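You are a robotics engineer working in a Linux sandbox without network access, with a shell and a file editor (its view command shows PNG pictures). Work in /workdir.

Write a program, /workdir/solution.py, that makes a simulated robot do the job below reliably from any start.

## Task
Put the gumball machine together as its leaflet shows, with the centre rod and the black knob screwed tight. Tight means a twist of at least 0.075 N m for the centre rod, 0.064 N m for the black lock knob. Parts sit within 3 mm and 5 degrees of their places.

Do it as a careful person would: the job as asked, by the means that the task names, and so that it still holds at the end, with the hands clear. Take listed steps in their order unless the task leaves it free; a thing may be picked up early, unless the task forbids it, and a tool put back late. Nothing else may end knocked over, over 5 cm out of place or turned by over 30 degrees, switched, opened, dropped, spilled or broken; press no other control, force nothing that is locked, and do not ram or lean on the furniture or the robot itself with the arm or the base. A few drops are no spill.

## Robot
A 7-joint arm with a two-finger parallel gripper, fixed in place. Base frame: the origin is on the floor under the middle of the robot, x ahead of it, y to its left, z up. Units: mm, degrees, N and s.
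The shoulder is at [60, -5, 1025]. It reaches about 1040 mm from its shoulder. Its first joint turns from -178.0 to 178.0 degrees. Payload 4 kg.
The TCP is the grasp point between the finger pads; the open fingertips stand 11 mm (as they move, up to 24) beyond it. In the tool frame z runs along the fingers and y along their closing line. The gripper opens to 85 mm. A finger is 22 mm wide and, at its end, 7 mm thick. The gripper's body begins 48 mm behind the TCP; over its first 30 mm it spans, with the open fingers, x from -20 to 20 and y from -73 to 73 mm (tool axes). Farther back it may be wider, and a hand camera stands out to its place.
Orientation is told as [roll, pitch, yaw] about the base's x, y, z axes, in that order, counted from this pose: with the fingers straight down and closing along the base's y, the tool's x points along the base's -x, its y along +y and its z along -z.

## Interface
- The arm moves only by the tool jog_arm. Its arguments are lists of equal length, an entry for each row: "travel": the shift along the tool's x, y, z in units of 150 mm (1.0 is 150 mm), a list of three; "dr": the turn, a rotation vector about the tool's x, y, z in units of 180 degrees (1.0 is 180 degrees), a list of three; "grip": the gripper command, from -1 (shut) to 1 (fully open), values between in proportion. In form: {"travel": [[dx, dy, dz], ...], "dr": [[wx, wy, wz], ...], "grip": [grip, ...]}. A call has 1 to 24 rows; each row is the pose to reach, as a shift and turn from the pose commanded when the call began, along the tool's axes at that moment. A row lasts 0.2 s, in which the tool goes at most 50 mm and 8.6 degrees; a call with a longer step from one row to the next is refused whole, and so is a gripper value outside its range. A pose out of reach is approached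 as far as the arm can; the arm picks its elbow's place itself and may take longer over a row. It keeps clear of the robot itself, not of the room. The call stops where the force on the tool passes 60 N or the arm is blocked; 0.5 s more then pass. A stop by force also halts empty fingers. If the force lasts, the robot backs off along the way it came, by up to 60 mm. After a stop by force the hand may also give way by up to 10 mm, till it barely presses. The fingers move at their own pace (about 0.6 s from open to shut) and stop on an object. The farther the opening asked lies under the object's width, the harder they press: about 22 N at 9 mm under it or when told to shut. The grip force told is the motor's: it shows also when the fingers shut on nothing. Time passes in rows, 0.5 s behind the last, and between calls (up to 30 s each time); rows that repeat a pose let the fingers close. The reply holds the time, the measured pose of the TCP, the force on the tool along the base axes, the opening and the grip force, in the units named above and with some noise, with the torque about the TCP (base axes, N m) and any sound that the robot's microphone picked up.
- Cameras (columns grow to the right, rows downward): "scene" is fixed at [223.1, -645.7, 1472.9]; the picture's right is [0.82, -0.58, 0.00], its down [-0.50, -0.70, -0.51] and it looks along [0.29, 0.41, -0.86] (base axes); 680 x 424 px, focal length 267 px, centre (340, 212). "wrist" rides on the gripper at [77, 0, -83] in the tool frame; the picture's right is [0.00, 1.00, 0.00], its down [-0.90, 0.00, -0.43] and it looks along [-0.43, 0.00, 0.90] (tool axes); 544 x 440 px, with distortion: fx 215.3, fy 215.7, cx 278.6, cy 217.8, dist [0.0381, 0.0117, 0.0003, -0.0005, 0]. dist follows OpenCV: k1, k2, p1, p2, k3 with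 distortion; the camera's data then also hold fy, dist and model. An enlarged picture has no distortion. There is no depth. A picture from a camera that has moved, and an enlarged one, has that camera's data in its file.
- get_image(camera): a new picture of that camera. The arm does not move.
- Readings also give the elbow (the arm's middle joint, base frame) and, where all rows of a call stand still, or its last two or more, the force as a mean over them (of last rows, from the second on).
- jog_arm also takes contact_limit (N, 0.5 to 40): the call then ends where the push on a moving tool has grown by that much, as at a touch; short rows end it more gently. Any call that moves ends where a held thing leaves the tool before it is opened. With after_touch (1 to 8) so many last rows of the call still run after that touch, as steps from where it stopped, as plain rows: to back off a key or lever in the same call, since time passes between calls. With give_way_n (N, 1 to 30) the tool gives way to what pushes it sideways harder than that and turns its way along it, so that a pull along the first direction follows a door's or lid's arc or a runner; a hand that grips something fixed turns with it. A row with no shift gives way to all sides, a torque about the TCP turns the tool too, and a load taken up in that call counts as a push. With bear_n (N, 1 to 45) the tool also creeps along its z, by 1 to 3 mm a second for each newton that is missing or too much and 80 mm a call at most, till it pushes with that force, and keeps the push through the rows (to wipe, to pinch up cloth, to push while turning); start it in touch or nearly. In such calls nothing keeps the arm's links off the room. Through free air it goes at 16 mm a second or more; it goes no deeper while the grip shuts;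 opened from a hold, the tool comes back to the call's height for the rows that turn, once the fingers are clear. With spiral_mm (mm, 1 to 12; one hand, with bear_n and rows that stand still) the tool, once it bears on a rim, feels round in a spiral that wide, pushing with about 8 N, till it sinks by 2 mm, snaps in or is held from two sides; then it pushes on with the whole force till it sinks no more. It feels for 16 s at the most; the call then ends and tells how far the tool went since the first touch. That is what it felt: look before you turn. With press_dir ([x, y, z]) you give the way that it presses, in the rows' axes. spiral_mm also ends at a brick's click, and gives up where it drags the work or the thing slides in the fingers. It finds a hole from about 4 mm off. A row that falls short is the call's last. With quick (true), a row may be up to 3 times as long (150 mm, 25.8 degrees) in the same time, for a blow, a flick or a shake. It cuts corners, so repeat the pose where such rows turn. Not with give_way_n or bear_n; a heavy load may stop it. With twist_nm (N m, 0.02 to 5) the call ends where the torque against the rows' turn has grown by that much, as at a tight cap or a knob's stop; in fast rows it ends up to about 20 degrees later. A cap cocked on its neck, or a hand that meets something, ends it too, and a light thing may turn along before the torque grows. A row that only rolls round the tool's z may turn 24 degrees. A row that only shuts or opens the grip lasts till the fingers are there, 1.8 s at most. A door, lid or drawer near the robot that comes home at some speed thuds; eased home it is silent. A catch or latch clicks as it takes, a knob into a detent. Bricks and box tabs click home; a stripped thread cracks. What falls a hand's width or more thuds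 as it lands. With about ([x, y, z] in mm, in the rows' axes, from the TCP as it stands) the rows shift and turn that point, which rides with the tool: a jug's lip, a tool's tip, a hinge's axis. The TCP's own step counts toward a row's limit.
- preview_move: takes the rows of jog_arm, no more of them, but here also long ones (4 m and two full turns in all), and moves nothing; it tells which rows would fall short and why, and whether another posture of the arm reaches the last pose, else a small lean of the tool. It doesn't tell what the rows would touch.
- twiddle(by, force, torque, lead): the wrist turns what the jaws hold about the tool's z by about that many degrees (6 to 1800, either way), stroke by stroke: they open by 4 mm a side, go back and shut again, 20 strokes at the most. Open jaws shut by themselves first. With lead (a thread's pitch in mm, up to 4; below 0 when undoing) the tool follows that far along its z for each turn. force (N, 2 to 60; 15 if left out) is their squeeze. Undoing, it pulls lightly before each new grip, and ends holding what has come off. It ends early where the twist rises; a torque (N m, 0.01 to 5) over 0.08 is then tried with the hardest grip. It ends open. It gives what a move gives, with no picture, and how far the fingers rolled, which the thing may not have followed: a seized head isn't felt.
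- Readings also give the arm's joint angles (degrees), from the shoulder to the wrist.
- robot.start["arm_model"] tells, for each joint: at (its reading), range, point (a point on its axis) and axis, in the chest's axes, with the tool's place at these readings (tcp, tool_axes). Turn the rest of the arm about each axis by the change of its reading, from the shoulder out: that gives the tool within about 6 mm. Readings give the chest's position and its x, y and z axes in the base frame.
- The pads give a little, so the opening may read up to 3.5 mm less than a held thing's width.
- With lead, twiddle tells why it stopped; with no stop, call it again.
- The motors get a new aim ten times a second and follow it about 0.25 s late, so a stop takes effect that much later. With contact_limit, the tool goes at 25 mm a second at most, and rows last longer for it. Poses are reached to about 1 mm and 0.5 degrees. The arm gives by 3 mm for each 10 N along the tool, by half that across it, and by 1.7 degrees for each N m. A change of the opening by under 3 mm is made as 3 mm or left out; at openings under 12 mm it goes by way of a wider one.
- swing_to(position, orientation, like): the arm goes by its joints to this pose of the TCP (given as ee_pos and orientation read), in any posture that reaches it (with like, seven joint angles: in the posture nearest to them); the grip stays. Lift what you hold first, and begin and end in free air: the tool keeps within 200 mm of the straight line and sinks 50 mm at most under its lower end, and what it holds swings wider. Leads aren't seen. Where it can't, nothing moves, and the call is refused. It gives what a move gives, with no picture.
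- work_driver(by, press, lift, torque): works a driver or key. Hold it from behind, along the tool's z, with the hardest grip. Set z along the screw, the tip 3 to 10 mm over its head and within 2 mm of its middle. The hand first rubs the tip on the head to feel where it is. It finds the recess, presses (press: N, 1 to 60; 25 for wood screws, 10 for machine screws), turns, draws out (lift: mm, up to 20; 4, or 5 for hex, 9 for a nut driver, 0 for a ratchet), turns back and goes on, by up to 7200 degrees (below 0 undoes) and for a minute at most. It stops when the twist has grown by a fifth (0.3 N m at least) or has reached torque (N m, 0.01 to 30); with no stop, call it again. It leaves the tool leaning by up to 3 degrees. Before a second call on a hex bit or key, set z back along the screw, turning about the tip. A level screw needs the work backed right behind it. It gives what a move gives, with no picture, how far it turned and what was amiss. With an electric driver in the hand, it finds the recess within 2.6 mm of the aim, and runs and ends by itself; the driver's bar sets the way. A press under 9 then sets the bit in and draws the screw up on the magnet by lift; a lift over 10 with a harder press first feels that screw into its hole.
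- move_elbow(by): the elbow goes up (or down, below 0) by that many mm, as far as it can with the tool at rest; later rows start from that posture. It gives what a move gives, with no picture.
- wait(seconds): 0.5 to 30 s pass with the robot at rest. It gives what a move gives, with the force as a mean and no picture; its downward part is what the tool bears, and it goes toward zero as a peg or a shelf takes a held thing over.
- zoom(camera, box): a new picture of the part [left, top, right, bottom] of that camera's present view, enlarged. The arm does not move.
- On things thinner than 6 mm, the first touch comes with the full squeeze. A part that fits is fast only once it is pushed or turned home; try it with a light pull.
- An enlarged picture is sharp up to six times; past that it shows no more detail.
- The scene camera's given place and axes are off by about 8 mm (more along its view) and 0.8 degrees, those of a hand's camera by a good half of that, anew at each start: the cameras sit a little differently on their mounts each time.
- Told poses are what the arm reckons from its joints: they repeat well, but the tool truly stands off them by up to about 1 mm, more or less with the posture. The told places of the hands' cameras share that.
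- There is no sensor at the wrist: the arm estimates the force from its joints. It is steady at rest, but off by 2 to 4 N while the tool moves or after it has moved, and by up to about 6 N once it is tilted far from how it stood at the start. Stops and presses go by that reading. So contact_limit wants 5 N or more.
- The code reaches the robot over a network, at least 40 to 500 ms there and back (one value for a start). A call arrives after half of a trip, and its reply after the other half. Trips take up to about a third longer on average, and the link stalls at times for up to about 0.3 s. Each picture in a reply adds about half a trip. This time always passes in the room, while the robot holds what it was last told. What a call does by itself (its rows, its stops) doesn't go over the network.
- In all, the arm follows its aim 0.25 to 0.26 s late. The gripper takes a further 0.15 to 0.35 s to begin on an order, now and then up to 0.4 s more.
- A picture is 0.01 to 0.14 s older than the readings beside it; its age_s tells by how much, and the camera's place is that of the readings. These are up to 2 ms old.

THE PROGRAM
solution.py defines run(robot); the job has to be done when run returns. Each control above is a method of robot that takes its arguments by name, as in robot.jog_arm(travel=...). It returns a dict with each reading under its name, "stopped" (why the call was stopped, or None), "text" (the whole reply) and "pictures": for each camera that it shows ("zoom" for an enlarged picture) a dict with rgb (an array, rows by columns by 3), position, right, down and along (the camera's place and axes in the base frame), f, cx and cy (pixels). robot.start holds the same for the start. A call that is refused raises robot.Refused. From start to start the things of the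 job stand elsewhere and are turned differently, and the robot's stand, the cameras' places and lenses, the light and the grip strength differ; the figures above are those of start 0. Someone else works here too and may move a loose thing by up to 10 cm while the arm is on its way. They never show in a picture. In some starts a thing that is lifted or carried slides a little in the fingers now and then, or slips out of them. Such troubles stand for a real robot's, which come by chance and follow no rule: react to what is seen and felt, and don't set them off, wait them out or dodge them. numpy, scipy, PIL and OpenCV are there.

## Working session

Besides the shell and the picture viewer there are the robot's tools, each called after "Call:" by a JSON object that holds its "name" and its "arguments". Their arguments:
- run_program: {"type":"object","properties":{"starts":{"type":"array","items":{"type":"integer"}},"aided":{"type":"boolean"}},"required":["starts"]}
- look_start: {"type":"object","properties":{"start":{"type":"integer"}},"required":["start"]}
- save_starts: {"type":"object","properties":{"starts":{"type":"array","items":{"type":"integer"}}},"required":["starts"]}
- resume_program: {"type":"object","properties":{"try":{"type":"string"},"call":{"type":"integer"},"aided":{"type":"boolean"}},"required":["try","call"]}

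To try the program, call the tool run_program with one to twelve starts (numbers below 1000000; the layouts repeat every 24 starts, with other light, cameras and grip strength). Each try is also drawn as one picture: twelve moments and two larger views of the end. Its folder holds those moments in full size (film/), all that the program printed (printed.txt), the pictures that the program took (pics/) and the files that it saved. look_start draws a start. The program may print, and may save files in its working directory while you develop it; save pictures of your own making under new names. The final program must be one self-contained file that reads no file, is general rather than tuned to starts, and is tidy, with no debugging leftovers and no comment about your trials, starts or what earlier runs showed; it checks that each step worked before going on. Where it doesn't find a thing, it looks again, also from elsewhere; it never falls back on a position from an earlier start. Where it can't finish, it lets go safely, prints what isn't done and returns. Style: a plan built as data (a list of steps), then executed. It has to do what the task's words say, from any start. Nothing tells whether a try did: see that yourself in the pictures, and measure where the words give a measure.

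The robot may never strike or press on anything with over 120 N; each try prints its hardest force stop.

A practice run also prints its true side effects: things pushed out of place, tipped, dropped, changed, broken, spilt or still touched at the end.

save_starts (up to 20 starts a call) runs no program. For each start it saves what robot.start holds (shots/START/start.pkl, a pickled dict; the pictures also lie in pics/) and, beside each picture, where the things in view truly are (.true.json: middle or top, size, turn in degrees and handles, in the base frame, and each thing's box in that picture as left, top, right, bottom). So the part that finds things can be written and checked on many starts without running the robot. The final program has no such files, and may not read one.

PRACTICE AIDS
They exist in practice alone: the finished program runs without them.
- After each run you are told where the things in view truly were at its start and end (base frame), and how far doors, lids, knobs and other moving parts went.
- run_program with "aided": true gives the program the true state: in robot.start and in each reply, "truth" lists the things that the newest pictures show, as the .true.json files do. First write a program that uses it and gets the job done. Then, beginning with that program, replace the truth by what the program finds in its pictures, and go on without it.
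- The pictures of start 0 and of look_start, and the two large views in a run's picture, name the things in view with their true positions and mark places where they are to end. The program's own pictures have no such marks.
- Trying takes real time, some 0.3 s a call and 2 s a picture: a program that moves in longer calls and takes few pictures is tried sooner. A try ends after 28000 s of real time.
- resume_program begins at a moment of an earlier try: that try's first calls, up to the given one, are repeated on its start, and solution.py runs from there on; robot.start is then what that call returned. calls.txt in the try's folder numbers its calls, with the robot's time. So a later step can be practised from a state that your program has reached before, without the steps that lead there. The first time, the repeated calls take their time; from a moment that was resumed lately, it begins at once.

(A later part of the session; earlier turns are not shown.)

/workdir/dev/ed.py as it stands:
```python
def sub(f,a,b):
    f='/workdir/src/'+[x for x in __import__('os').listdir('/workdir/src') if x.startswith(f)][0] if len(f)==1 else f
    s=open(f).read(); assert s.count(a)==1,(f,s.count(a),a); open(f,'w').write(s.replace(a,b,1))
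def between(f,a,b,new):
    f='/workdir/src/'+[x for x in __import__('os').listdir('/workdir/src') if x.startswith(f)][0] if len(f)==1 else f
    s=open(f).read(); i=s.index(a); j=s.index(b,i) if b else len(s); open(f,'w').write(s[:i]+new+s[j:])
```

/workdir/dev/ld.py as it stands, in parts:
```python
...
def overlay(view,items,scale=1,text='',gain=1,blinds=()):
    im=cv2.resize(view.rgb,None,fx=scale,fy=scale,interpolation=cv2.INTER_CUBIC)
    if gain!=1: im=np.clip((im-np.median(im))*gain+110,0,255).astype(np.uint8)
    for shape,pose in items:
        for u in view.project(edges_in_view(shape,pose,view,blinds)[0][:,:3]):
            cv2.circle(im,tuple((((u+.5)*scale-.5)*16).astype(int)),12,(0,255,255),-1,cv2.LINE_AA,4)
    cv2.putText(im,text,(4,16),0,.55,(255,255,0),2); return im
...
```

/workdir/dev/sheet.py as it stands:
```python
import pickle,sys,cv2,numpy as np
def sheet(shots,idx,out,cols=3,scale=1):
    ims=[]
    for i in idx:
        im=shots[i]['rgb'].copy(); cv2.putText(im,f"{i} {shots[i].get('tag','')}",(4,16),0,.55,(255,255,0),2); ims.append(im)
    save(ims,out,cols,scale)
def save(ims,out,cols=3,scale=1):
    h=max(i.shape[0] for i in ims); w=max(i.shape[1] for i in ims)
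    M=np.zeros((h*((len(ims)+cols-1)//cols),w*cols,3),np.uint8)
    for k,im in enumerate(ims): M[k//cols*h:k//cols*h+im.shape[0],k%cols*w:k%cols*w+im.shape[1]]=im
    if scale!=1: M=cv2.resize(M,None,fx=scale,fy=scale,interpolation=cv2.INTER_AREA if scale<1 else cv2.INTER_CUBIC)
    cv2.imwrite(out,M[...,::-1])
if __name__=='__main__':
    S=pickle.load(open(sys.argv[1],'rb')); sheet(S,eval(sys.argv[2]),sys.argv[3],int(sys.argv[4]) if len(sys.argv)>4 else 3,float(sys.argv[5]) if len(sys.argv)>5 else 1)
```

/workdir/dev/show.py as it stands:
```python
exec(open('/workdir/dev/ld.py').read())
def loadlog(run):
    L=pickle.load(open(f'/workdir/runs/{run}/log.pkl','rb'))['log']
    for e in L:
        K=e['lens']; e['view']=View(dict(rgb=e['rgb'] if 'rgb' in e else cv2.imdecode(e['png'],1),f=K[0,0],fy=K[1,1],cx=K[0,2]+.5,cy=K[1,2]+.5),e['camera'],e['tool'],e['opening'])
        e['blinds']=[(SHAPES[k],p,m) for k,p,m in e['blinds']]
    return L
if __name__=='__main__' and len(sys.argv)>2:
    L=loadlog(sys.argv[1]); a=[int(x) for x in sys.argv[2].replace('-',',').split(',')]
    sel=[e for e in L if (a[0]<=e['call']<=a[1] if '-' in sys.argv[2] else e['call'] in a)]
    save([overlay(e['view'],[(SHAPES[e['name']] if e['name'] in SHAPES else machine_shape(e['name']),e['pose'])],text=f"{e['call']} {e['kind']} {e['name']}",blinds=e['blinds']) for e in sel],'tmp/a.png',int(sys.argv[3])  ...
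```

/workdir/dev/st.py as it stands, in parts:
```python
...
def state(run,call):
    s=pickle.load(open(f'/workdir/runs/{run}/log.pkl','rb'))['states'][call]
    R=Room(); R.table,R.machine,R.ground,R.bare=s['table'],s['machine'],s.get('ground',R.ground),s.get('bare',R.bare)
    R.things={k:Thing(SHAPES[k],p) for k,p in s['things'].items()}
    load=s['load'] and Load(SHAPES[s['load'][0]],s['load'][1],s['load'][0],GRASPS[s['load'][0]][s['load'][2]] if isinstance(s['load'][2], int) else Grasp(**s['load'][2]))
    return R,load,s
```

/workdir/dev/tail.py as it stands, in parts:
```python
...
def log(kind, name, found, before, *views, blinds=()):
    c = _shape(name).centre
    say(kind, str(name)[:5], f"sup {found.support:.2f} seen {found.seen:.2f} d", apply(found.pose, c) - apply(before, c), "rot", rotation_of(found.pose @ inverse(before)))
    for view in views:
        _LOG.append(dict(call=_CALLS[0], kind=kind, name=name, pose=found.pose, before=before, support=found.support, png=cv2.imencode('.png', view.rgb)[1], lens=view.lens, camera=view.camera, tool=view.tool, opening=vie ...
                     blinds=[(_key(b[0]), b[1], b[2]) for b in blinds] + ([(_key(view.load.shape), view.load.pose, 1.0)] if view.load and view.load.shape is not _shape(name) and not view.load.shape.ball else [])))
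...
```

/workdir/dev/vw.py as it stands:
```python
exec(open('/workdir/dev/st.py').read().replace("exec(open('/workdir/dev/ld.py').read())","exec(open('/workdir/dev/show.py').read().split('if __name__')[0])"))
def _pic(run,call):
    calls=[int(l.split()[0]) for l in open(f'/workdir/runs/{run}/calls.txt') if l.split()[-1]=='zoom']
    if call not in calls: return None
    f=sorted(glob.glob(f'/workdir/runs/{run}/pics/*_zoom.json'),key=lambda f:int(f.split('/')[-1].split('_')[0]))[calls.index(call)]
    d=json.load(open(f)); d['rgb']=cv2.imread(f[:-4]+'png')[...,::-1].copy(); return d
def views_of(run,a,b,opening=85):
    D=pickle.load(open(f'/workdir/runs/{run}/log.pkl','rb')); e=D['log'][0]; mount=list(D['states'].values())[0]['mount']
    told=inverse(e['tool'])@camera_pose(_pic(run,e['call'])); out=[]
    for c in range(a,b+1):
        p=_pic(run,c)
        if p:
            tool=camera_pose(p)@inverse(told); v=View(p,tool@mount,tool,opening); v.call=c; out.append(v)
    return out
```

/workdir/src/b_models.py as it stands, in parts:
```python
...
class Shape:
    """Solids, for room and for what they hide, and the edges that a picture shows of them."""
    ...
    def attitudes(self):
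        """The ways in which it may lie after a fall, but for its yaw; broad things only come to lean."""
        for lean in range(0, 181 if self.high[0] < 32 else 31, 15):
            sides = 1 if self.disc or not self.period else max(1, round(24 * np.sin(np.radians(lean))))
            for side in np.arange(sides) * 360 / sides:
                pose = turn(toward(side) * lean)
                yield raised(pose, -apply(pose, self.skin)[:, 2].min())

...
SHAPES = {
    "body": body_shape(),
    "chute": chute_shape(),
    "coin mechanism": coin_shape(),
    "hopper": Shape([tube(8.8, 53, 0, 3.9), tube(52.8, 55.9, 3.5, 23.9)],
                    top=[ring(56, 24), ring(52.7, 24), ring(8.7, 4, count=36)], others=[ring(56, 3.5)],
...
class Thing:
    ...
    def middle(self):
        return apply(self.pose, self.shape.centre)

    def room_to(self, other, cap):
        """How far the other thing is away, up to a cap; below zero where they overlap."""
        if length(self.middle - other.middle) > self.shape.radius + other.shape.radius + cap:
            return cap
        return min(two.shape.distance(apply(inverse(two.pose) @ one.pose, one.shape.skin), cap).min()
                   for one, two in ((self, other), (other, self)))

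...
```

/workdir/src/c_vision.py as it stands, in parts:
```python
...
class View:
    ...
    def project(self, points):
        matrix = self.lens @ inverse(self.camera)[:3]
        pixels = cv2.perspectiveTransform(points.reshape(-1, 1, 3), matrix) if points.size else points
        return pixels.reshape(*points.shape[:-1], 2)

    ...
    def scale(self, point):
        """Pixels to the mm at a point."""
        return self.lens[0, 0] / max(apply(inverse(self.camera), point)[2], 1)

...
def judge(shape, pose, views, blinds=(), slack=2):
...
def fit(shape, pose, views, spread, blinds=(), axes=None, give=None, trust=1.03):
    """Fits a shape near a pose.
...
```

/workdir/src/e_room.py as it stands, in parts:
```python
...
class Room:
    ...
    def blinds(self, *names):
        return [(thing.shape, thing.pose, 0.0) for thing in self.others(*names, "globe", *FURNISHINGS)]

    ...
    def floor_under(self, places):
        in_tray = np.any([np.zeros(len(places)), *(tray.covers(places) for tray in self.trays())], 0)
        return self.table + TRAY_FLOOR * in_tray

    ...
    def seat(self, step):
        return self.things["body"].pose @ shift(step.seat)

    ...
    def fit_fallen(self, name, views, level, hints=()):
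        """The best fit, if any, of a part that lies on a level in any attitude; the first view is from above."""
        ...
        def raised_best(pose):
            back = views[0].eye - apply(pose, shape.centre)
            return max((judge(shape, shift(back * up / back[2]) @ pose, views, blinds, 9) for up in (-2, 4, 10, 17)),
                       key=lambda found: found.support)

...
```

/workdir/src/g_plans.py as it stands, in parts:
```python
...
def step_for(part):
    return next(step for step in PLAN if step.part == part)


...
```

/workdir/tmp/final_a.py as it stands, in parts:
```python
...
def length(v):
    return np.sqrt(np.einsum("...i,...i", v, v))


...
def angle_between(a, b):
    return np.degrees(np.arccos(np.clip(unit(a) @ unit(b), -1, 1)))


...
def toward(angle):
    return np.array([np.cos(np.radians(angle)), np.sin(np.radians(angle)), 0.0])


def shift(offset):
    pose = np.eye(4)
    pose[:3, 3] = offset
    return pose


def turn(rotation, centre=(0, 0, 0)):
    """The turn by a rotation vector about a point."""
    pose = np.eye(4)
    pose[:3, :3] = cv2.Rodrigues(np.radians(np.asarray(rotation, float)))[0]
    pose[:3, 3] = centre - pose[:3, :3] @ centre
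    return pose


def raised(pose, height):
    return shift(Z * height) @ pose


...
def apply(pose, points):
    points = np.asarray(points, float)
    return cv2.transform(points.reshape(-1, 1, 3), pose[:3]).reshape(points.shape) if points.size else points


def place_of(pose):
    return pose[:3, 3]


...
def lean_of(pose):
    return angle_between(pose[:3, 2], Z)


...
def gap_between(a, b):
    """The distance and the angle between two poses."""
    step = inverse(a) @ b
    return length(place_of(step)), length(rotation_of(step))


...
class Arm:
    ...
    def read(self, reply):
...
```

View /workdir/tmp/a.png

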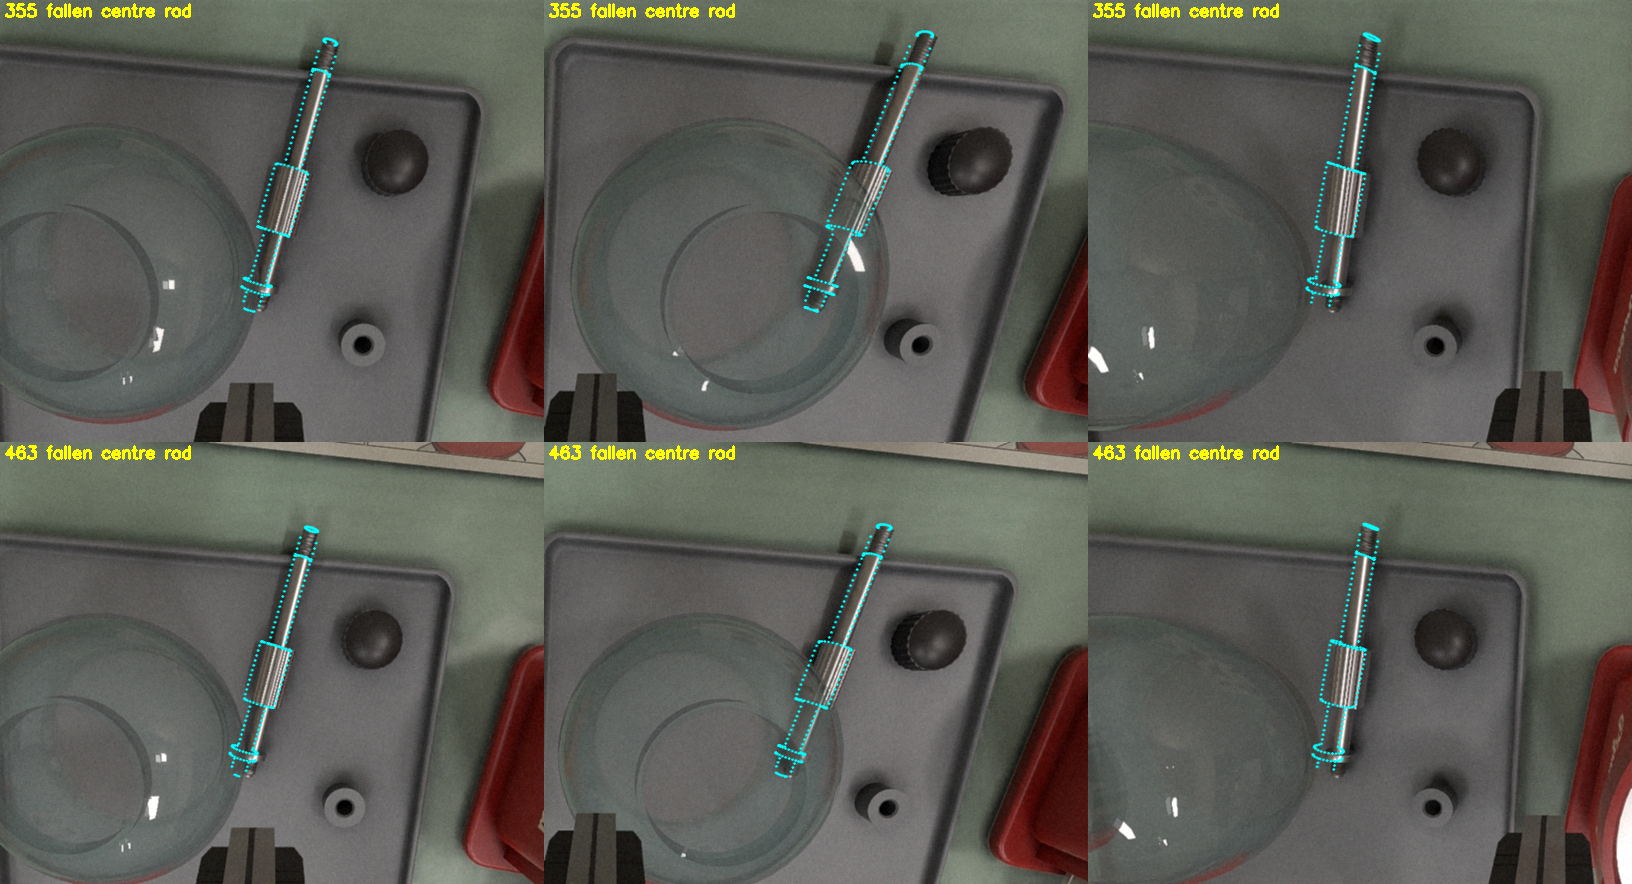

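```bash
cd /workdir; dev/L 045_start97 470 600 130 | head -48; cat dev/st.py | head -30; cat dev/ld.py | head -40
```

```text
[470] sight globe sup 0.32 seen 1.00 d [-0.1  0.3  0. ] rot [ 0.1 -0.2 -0. ]
[476] closed -0.3 off [-0.6 -0.1  0.3] False
[478] held globe sup 0.28 seen 0.95 d [-0.8 -0.8 -0.5] rot [-0.3  0.1  0. ]
[479] STOP jog_arm stopped in row 22: the held thing left the tool; the command F [-0.8, -0.6, 0.9] J [-67  43   1  30  -1 101   2
[479] SOUND ['heard: thud']
[479] SETBACK the arm stopped on its way (stopped in row 22: the held thing left the tool; the commanded pose is now the measured 
[480] == globe
[484] sight globe sup 0.14 seen 0.99 d [6.  0.  1.5] rot [-0.1  0.3  0. ]
[490] fallen globe sup 0.23 seen 1.00 d [ 0.1  0.5 76. ] rot [ -0.4  -0.2 126.8]
[490] SHOW found globe [ 299.6 -570.1  927.6] lean 0.0
[490] grasp 1.3 roll -1.0 tilt 6.0
[493] sight globe sup 0.17 seen 0.99 d [2.  1.5 0. ] rot [ 0.1 -0.2  0. ]
[499] closed -32.0 off [4.8 2.5 0.3] False
[501] SETBACK the fingers did not get hold of the globe
[501] == globe
[505] sight globe sup 0.19 seen 0.99 d [ 3.8  2.4 -0.3] rot [-0.3 -0.4 -0. ]
[505] grasp 1.4 roll 30.1 tilt 6.0
[508] sight globe sup 0.16 seen 0.99 d [-4.1 -0.4 -0. ] rot [-0.1  0.2 -0. ]
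[514] closed -32.5 off [ 2.   3.5 -1.8] False
[516] SETBACK the fingers did not get hold of the globe
[516] == globe
[520] sight globe sup 0.19 seen 0.99 d [ 3.2  0.  -0.5] rot [ 0.2 -0.8  0. ]
[520] grasp 1.4 roll -32.5 tilt 6.0
[523] sight globe sup 0.14 seen 0.99 d [-1.7 -3.5 -0. ] rot [-0.  -0.1 -0. ]
[528] closed 14.8 off [-0.2 -0.3  6.2] True
[530] SETBACK the fingers did not get hold of the globe
[530] == globe
[534] sight globe sup 0.20 seen 0.99 d [1.8 3.2 1.6] rot [ 0.6 -0.4  0. ]
[534] grasp 1.6 roll 62.0 tilt 6.0
[537] sight globe sup 0.26 seen 0.99 d [ 0.1 -4.   0. ] rot [-0.7 -0.1 -0. ]
[543] closed -50.7 off [ 7.3  2.4 14.9] False
[545] SETBACK the fingers did not get hold of the globe
[546] == globe
[550] sight globe sup 0.19 seen 0.99 d [-1.5  1.7 -7. ] rot [-0.1  0.2 -0. ]
[550] rests [-3.9  1.2 17.7] 1.6 0.3
[550] grasp 1.6 roll -63.2 tilt 6.0
[553] sight globe sup 0.14 seen 0.99 d [-4.3 -0.6 -0.1] rot [-0.4 -0.1 -0. ]
[559] closed -49.9 off [ 0.9 -0.6  0.5] False
[561] SETBACK the fingers did not get hold of the globe
[561] == globe
[565] sight globe sup 0.19 seen 0.99 d [-2.  -1.1 -2.1] rot [ 0.  -0.1  0. ]
[565] rests [ 2.  -1.4 15.5] 1.9 -0.3
[565] grasp 1.3 roll 0.0 tilt 6.0
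[568] sight globe sup 0.09 seen 0.96 d [-0.   0.2 -0. ] rot [ 0. -0.  0.]
[568] SETBACK the globe is not where it was
[568] == globe
[574] fallen globe sup 0.30 seen 1.00 d [ 0.3  0.8 52.4] rot [ 0.3 -0.3 15.4]
[574] SHOW found globe [ 299.8 -569.9  904. ] lean 0.0
exec(open('/workdir/dev/ld.py').read())
def state(run,call):
    s=pickle.load(open(f'/workdir/runs/{run}/log.pkl','rb'))['states'][call]
    R=Room(); R.table,R.machine,R.ground,R.bare=s['table'],s['machine'],s.get('ground',R.ground),s.get('bare',R.bare)
    R.things={k:Thing(SHAPES[k],p) for k,p in s['things'].items()}
    load=s['load'] and Load(SHAPES[s['load'][0]],s['load'][1],s['load'][0],GRASPS[s['load'][0]][s['load'][2]] if isinstance(s['load'][2], int) else Grasp(**s['load'][2]))
    return R,load,s
import glob,sys,pickle,time
sys.path.insert(0,'/workdir/dev')
exec(''.join(open(f).read() for f in sorted(glob.glob('/workdir/src/*.py'))))
from sheet import save
np.set_printoptions(suppress=True,precision=2,linewidth=170)
MOUNT0=np.eye(4); MOUNT0[:3,3]=[77,0,-83]; MOUNT0[:3,:3]=np.array([[0,1,0],[-0.9026,0,-0.4305],[-0.4305,0,0.9026]]).T
def oldview(s,mount=MOUNT0,told=False):
    T=np.eye(4);T[:3,:3]=s['R'];T[:3,3]=s['p']
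    if told:
        C=np.eye(4);C[:3,:3]=np.array([s['right'],s['down'],s['along']]).T;C[:3,3]=s['position'];T=C@inverse(MOUNT0)
    return View(s,T@mount,T,85)
def overlay(view,items,scale=1,text='',gain=1,blinds=()):
    im=cv2.resize(view.rgb,None,fx=scale,fy=scale,interpolation=cv2.INTER_CUBIC)
    if gain!=1: im=np.clip((im-np.median(im))*gain+110,0,255).astype(np.uint8)
    for shape,pose in items:
        for u in view.project(edges_in_view(shape,pose,view,blinds)[0][:,:3]):
            cv2.circle(im,tuple((((u+.5)*scale-.5)*16).astype(int)),12,(0,255,255),-1,cv2.LINE_AA,4)
    cv2.putText(im,text,(4,16),0,.55,(255,255,0),2); return im
import json
def truth(n):
    T={}
    for f in glob.glob(f'/workdir/shots/{n}/pics/*true.json'):
        for t in json.load(open(f))['things']: T.setdefault(t['name'].split()[-1],t)
    return T
def loadviews(run,final=True):
    D=pickle.load(open(glob.glob(f'/workdir/runs/{run}/views.pkl')[0],'rb')); out=[]
    for d in D['views']:
        v=View(d['picture'],d['tool']@(D['mount'] if final else d['mount']),d['tool'],d['opening']); v.joints=d['joints']; v.note=d.get('note',''); out.append(v)
    return out,D
```

```bash
cd /workdir; rm -f tmp/a.png; python3 dev/show.py 045_start97 490,493,505 3
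```

```text
(no output)
```

View /workdir/tmp/a.png

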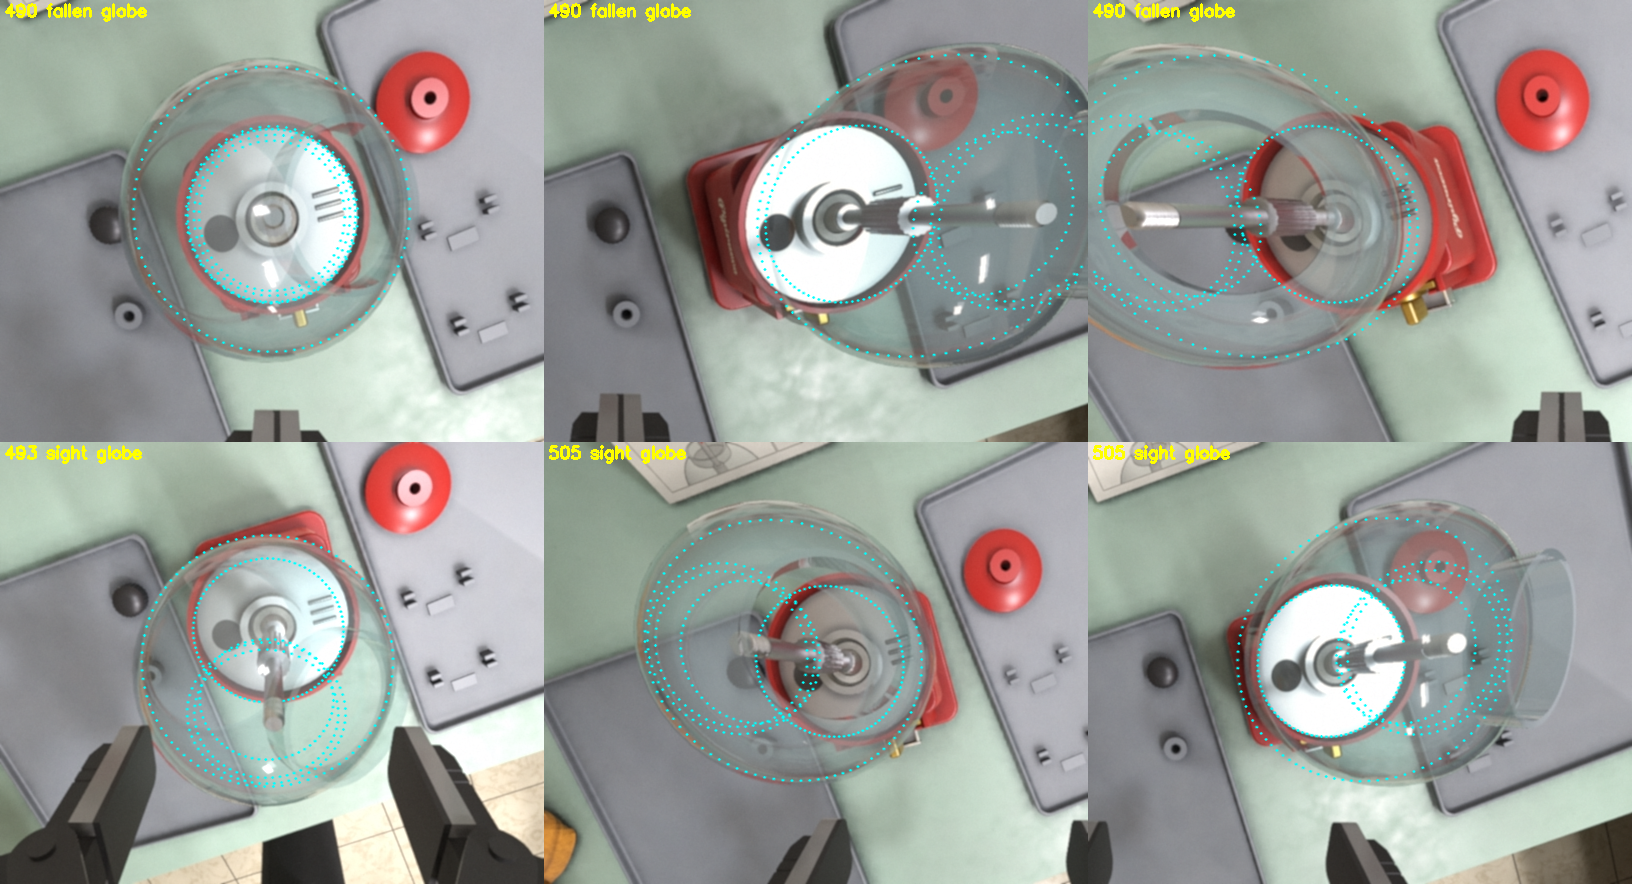

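```bash
cd /workdir; cat > tmp/u.py <<'EOF'
exec(open('/workdir/dev/vw.py').read())
run='045_start97'; L=loadlog(run); R=state(run,480)[0]; R.things.pop('globe',None)
V=[e['view'] for e in L if e['call']==490]
shape=SHAPES['globe']; level=R.seat(step_for('globe'))[2,3]
def att(self):
    for lean in range(0,61,15):
        pose=turn(X*lean); yield raised(pose,-apply(pose,self.skin)[:,2].min())
Shape.attitudes=att
t0=time.time(); f=R.fit_fallen('globe',V,level); print(f.support,f.merit,lean_of(f.pose),apply(f.pose,shape.centre),time.time()-t0)
ims=[overlay(v,[(shape,f.pose)]) for v in V]
c=R.seat(step_for('globe'))
best=[]
for lean in (20,30,40,50):
  for side in range(0,360,30):
    for up in (30,45):
        p=shift(place_of(c)+Z*(44+up))@turn(toward(side)*lean)@shift(-Z*44)
        best.append(judge(shape,p,V,R.blinds('globe'),9))
best=sorted(best,key=lambda f:-f.support)[:8]
best=sorted((fit(shape,f.pose,V,(8,8,8,12,12,12),R.blinds('globe')) for f in best),key=lambda f:-f.support)
for f in best: print(f.support,f.merit,lean_of(f.pose),apply(f.pose,shape.centre),Thing(shape,f.pose).bottom-level)
ims+=[overlay(v,[(shape,best[0].pose)]) for v in V]
save(ims,'tmp/a.png',3)
EOF
rm -f tmp/a.png; python3 tmp/u.py
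```

```text
0.2580392232704484 95.07451647799462 31.682134947495868 [ 298.21 -570.19  938.98] 22.5233633518219
0.25542395198092593 92.6676537912339 31.608846732961144 [ 298.05 -570.3   939.09] 17.531140371966444
0.2151904955260224 62.908828182611614 1.4396582707856045 [ 298.51 -568.91  929.49] 24.672931998354443
0.19502959649851817 41.922554340120406 32.039698197281695 [ 299.44 -568.15  934.  ] 12.332131231826224
0.1674473725841738 17.04608301473781 31.84384378577526 [ 300.03 -564.67  932.47] 11.018031649967043
0.15493417545307803 4.805886891297992 42.16885502841838 [ 300.52 -564.26  927.76] 4.823077359105923
0.15156540405695085 1.521572743356229 33.070998419719956 [ 305.1  -562.68  925.99] 4.075783700499187
0.148846482932166 -1.1235256240703198 29.23612579105601 [ 302.78 -564.47  930.55] 9.732210020630419
0.1481544999400896 -1.7735255575738833 27.42987804050846 [ 300.44 -566.38  933.66] 13.436737266162709
```

View /workdir/tmp/a.png

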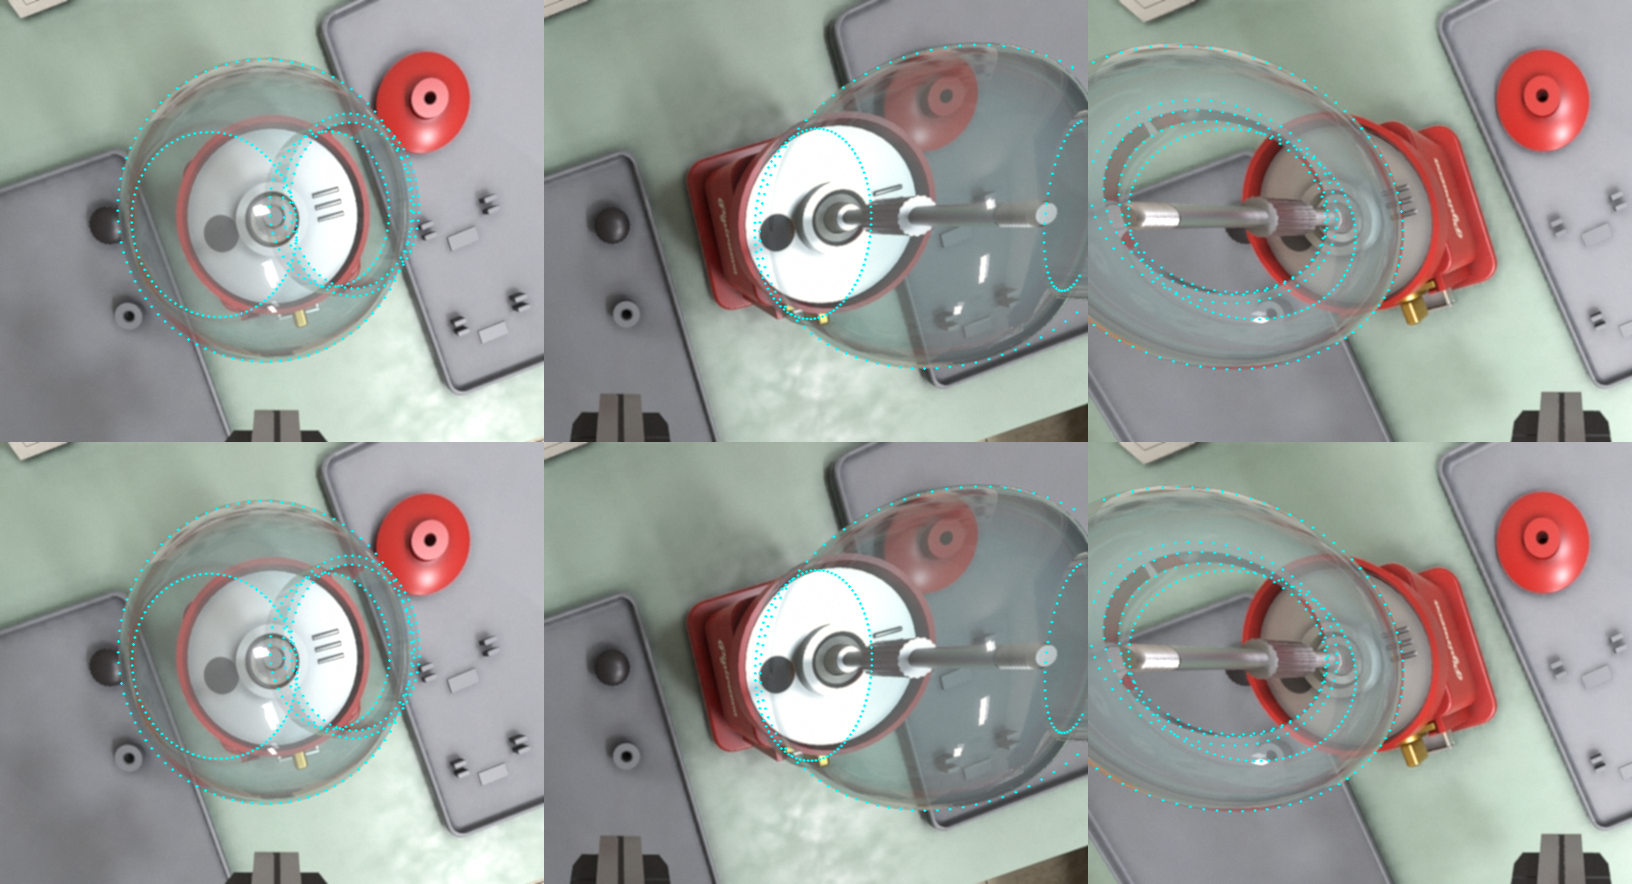

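```bash
cd /workdir; cat > tmp/e.py <<'EOF'
exec(open('/workdir/dev/ed.py').read())
sub('e','''            return max((judge(shape, shift(back * up / back[2]) @ pose, views, blinds, 9) for up in (-2, 4, 10, 17)),
                       key=lambda found: found.support)''','''            rises = range(-2, 19 if level == self.table else 33, 6)
            return max((judge(shape, shift(back * up / back[2]) @ pose, views, blinds, 9) for up in rises),
                       key=lambda found: found.support)''')
sub('b','range(0, 181 if self.high[0] < 32 else 31, 15)','range(0, 181 if self.high[0] < 32 else 46, 15)')
EOF
python3 tmp/e.py; cat > tmp/u.py <<'EOF'
exec(open('/workdir/dev/vw.py').read())
run='045_start97'; L=loadlog(run); R=state(run,480)[0]; R.things.pop('globe',None)
shape=SHAPES['globe']; level=R.seat(step_for('globe'))[2,3]
for c in (490,574):
    V=[e['view'] for e in L if e['call']==c]
    t0=time.time(); f=R.fit_fallen('globe',V,level); print(f.support,f.merit,lean_of(f.pose),apply(f.pose,shape.centre),time.time()-t0)
    for k in (1,2):
        t0=time.time(); f=R.fit_fallen('globe',V[k:]+V[:k],level); print(f.support,f.merit,lean_of(f.pose),apply(f.pose,shape.centre),time.time()-t0)
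EOF
python3 tmp/u.py
cat > tmp/v.py <<'EOF'
exec(open('/workdir/dev/vw.py').read())
shape=SHAPES['centre rod']
def matt(v,point,mm):
    w=copy.copy(v); w.__dict__={k:x for k,x in v.__dict__.items() if k in('rgb','lens','camera','tool','opening','load','size')}; w.spread={}
    n=int(mm*v.scale(point))//2*2+1
    w.rgb=cv2.morphologyEx(cv2.GaussianBlur(v.rgb,(0,0),0.6),cv2.MORPH_OPEN,cv2.getStructuringElement(cv2.MORPH_ELLIPSE,(n,n))); return w
ims=[]
for run,c in (('045_start112',355),('045_start96',604),('045_start98',796),('045_start99',527),('038_start53',321),('038_start53',439)):
    E=[e for e in loadlog(run) if e['call']==c]; V=[e['view'] for e in E]; p=E[0]['pose']; m=apply(p,shape.centre)
    out=[run,c,round(E[0]['support'],2)]
    for mm in (0,3,5,7):
        W=[matt(v,m,mm) for v in V] if mm else V
        f=fit(shape,p,W,(5,5,5,6,6,6),E[0]['blinds']); f=fit(shape,f.pose,W,(3,3,3,4,4,4),E[0]['blinds']); out+=[f'|{mm}:',round(f.support,2),apply(f.pose,shape.centre)-m]
        if mm in (0,5):
            im=overlay(W[0],[(shape,f.pose)]); u=W[0].project(m).astype(int); x=np.clip(u[0]-135,0,544-270); y=np.clip(u[1]-150,0,440-300); ims.append(im[y:y+300,x:x+270])
    print(*out)
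save(ims,'tmp/a.png',6)
EOF
rm -f tmp/a.png; python3 tmp/v.py
```

```text
0.22603777179483026 74.06078972816468 0.36474971057642513 [ 299.64 -570.11  927.62] 18.513531923294067
0.2014932874288341 44.49020033851268 23.27293115955614 [ 331.37 -555.55  920.41] 20.647637128829956
0.22176854810260244 69.68726020762696 0.8741978618159236 [ 299.17 -571.18  927.77] 22.66774606704712
0.30136411396840046 158.17549909697846 0.4091895787912109 [ 299.85 -569.87  904.03] 23.99902367591858
0.30221246433055377 158.90981276109815 0.428369748874893 [ 299.84 -569.87  903.99] 24.022571086883545
0.3000394873301412 156.49118528533728 0.4253244660732558 [ 299.85 -569.86  903.98] 24.835621118545532
045_start112 355 0.27 |0: 0.28 [0.01 0.05 0.05] |3: 0.28 [-2.05 -1.51 -1.39] |5: 0.3 [-2.02 -1.54 -1.42] |7: 0.29 [-2.01 -1.43 -1.33]
045_start96 604 0.42 |0: 0.54 [-0.04  1.64  3.21] |3: 0.53 [-0.02  1.66  3.24] |5: 0.46 [0.02 1.6  3.19] |7: 0.4 [0.05 1.67 3.12]
045_start98 796 0 |0: 0.15 [4.12 9.68 0.9 ] |3: 0.17 [3.88 9.04 3.47] |5: 0.21 [-8.29  9.89 -4.09] |7: 0.15 [ 3.69  8.11 -0.97]
045_start99 527 0.25 |0: 0.25 [ 0.06  0.05 -0.27] |3: 0.28 [  1.98   0.85 -10.33] |5: 0.27 [-2.31  3.03 -0.43] |7: 0.27 [-1.52  4.37 -9.23]
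038_start53 321 0.38 |0: 0.37 [0.03 0.05 0.05] |3: 0.37 [ 0.08  0.16 -0.38] |5: 0.37 [ 0.04  0.09 -0.26] |7: 0.34 [ 0.14 -0.1   0.2 ]
038_start53 439 0.4 |0: 0.38 [ 0.11  0.16 -0.48] |3: 0.39 [-0.22  1.32 -0.82] |5: 0.41 [-0.26  1.36 -0.96] |7: 0.4 [-0.19  1.21 -1.  ]
```

View /workdir/tmp/a.png

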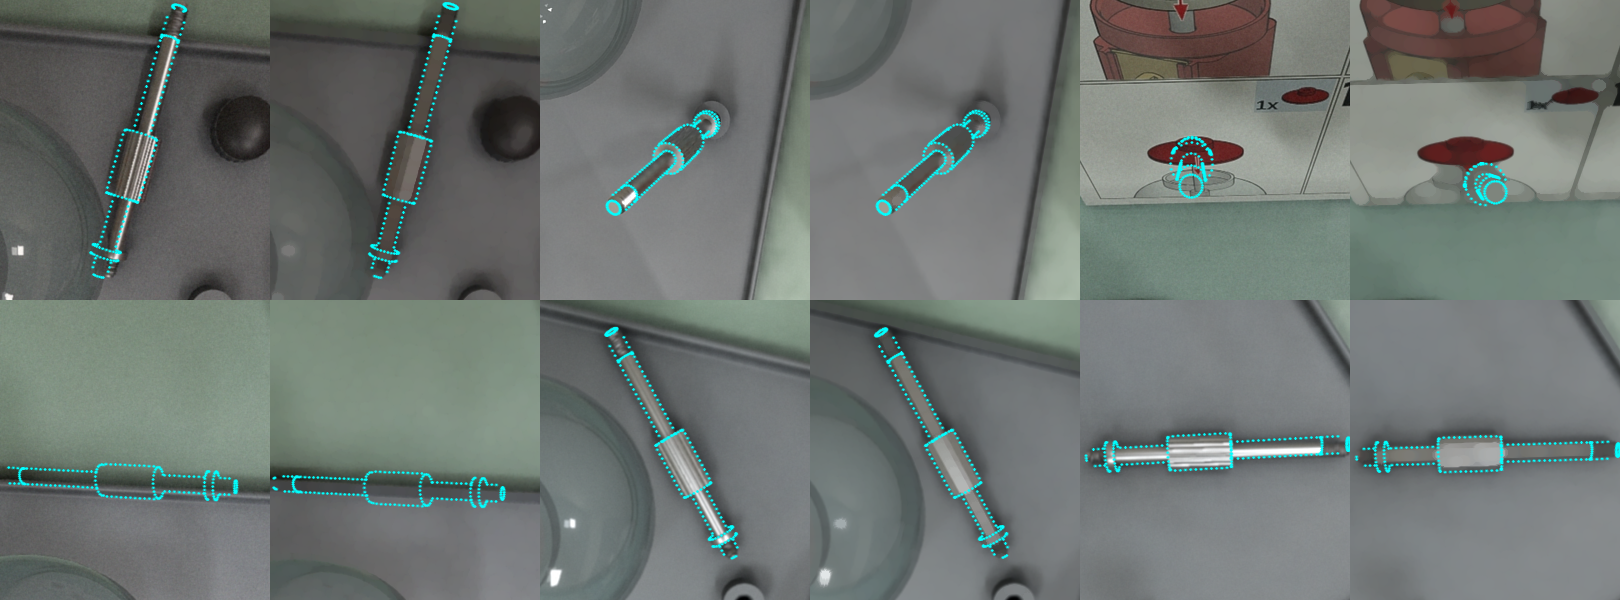

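```bash
cd /workdir; cat > tmp/v.py <<'EOF'
exec(open('/workdir/dev/vw.py').read())
shape=SHAPES['centre rod']; data=[]
for run,mid,lean in (('045_start98',(406.8,-296.2,757.7),86.8),('045_start96',(538.9,-392.6,804.2),30),('045_start99',(586.1,-526.6,762),90),('045_start112',(564,-435,753),90)):
    L=[e for e in loadlog(run) if e['kind']=='fallen' and e['name']=='centre rod']
    true=max((e for e in L if length(apply(e['pose'],shape.centre)-mid)<4),key=lambda e:e['support'])['pose']
    print('##',run)
    for c in sorted({e['call'] for e in L}):
        E=[e for e in L if e['call']==c]; V=[e['view'] for e in E]
        j=judge(shape,true,V[:1],E[0]['blinds'])
        if j.seen>0.5:
            f=fit(shape,true,V,(3,3,3,3,3,3),E[0]['blinds']); got=gap_between(E[0]['pose'],true)
            hit=length(apply(E[0]['pose'],shape.centre)-mid)<8 and angle_between(E[0]['pose'][:3,2],true[:3,2])<15
            print(c,'off',round(length((apply(E[0]['before'],shape.centre)-mid)[:2])),f'seen {j.seen:.2f} true {f.support:.2f} got {E[0]["support"]:.2f}','HIT' if hit else f'miss {length(apply(E[0]["pose"],shape.centre)-mid):.0f} {angle_between(E[0]["pose"][:3,2],true[:3,2]):.0f}')
            data.append((run,c,f.pose,f.support))
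pickle.dump(data,open('tmp/rods.pkl','wb'))
EOF
python3 tmp/v.py
```

```text
## 045_start98
238 off 151 seen 0.96 true 0.30 got 0.22 miss 223 88
261 off 50 seen 0.93 true 0.34 got 0.21 miss 4 174
267 off 101 seen 0.81 true 0.30 got 0.19 HIT
365 off 117 seen 0.83 true 0.37 got 0.19 miss 43 130
373 off 106 seen 0.74 true 0.29 got 0.16 miss 29 153
424 off 151 seen 0.96 true 0.30 got 0.21 miss 226 88
447 off 50 seen 0.93 true 0.34 got 0.22 miss 8 11
453 off 101 seen 0.81 true 0.30 got 0.18 miss 7 172
553 off 117 seen 0.84 true 0.38 got 0.23 miss 28 148
560 off 106 seen 0.73 true 0.31 got 0.16 miss 28 154
610 off 151 seen 0.96 true 0.30 got 0.21 miss 223 88
633 off 50 seen 0.93 true 0.33 got 0.22 miss 2 177
639 off 101 seen 0.81 true 0.31 got 0.22 HIT
739 off 117 seen 0.83 true 0.37 got 0.31 miss 10 6
745 off 5 seen 0.95 true 0.32 got 0.26 HIT
752 off 106 seen 0.73 true 0.29 got 0.17 miss 39 45
## 045_start96
275 off 168 seen 0.62 true 0.11 got 0.26 miss 210 31
297 off 43 seen 1.00 true 0.14 got 0.18 miss 31 30
303 off 42 seen 1.00 true 0.11 got 0.21 miss 30 107
413 off 86 seen 1.00 true 0.59 got 0.20 miss 108 144
476 off 168 seen 0.62 true 0.43 got 0.28 miss 214 153
498 off 38 seen 1.00 true 0.55 got 0.13 miss 29 100
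598 off 91 seen 1.00 true 0.58 got 0.42 HIT
604 off 1 seen 1.00 true 0.56 got 0.42 HIT
## 045_start99
348 off 112 seen 0.51 true 0.05 got 0.25 miss 123 89
362 off 95 seen 0.75 true 0.17 got 0.16 miss 66 105
392 off 36 seen 1.00 true 0.30 got 0.30 HIT
## 045_start112
287 off 30 seen 1.00 true 0.27 got 0.28 HIT
293 off 105 seen 0.52 true 0.26 got 0.22 miss 101 81
355 off 17 seen 1.00 true 0.28 got 0.27 HIT
381 off 124 seen 0.56 true 0.30 got 0.18 miss 78 79
387 off 129 seen 0.59 true 0.26 got 0.10 miss 158 89
457 off 72 seen 0.79 true 0.29 got 0.29 HIT
463 off 0 seen 1.00 true 0.26 got 0.26 HIT
494 off 2 seen 1.00 true 0.28 got 0.27 HIT
500 off 129 seen 0.61 true 0.31 got 0.00 miss 138 89
506 off 128 seen 0.57 true 0.25 got 0.15 miss 233 112
518 off 131 seen 0.60 true 0.31 got 0.20 miss 45 32
524 off 132 seen 1.00 true 0.31 got 0.31 HIT
530 off 2 seen 1.00 true 0.27 got 0.19 miss 2 175
572 off 17 seen 1.00 true 0.27 got 0.28 HIT
```

```bash
cd /workdir; cat > tmp/v.py <<'EOF'
exec(open('/workdir/dev/vw.py').read())
shape=SHAPES['centre rod']; logs={}
for run,c,true,sup in pickle.load(open('tmp/rods.pkl','rb')):
    if c not in (261,745,413,392,355): continue
    D=pickle.load(open(f'/workdir/runs/{run}/log.pkl','rb')); R=state(run,max(k for k in D['states'] if k<=c))[0]; R.things.pop('centre rod',None)
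    part=Thing(shape,true)
    print(run,c,'bottom',part.bottom-R.table,'floor',R.floor_under(part.middle[None])-R.table,{k:round(part.room_to(t,12),1) for k,t in R.things.items() if part.room_to(t,12)<12})
EOF
python3 tmp/v.py; rm -f tmp/a.png; python3 dev/show.py 045_start98 261,745 3
```

```text
045_start98 261 bottom 6.642402366475267 floor [4.] {'second tray': np.float64(0.7), 'knob': np.float64(-6.0)}
045_start98 745 bottom 4.7641282599855685 floor [4.] {'second tray': np.float64(0.7), 'knob': np.float64(-7.1)}
045_start96 413 bottom 11.11858856669221 floor [4.] {'second tray': np.float64(10.1)}
045_start99 392 bottom 13.92450441903236 floor [0.] {'second tray': np.float64(2.6)}
045_start112 355 bottom 6.143585202617373 floor [4.] {'second tray': np.float64(-1.7), 'globe': np.float64(-2.5)}
```

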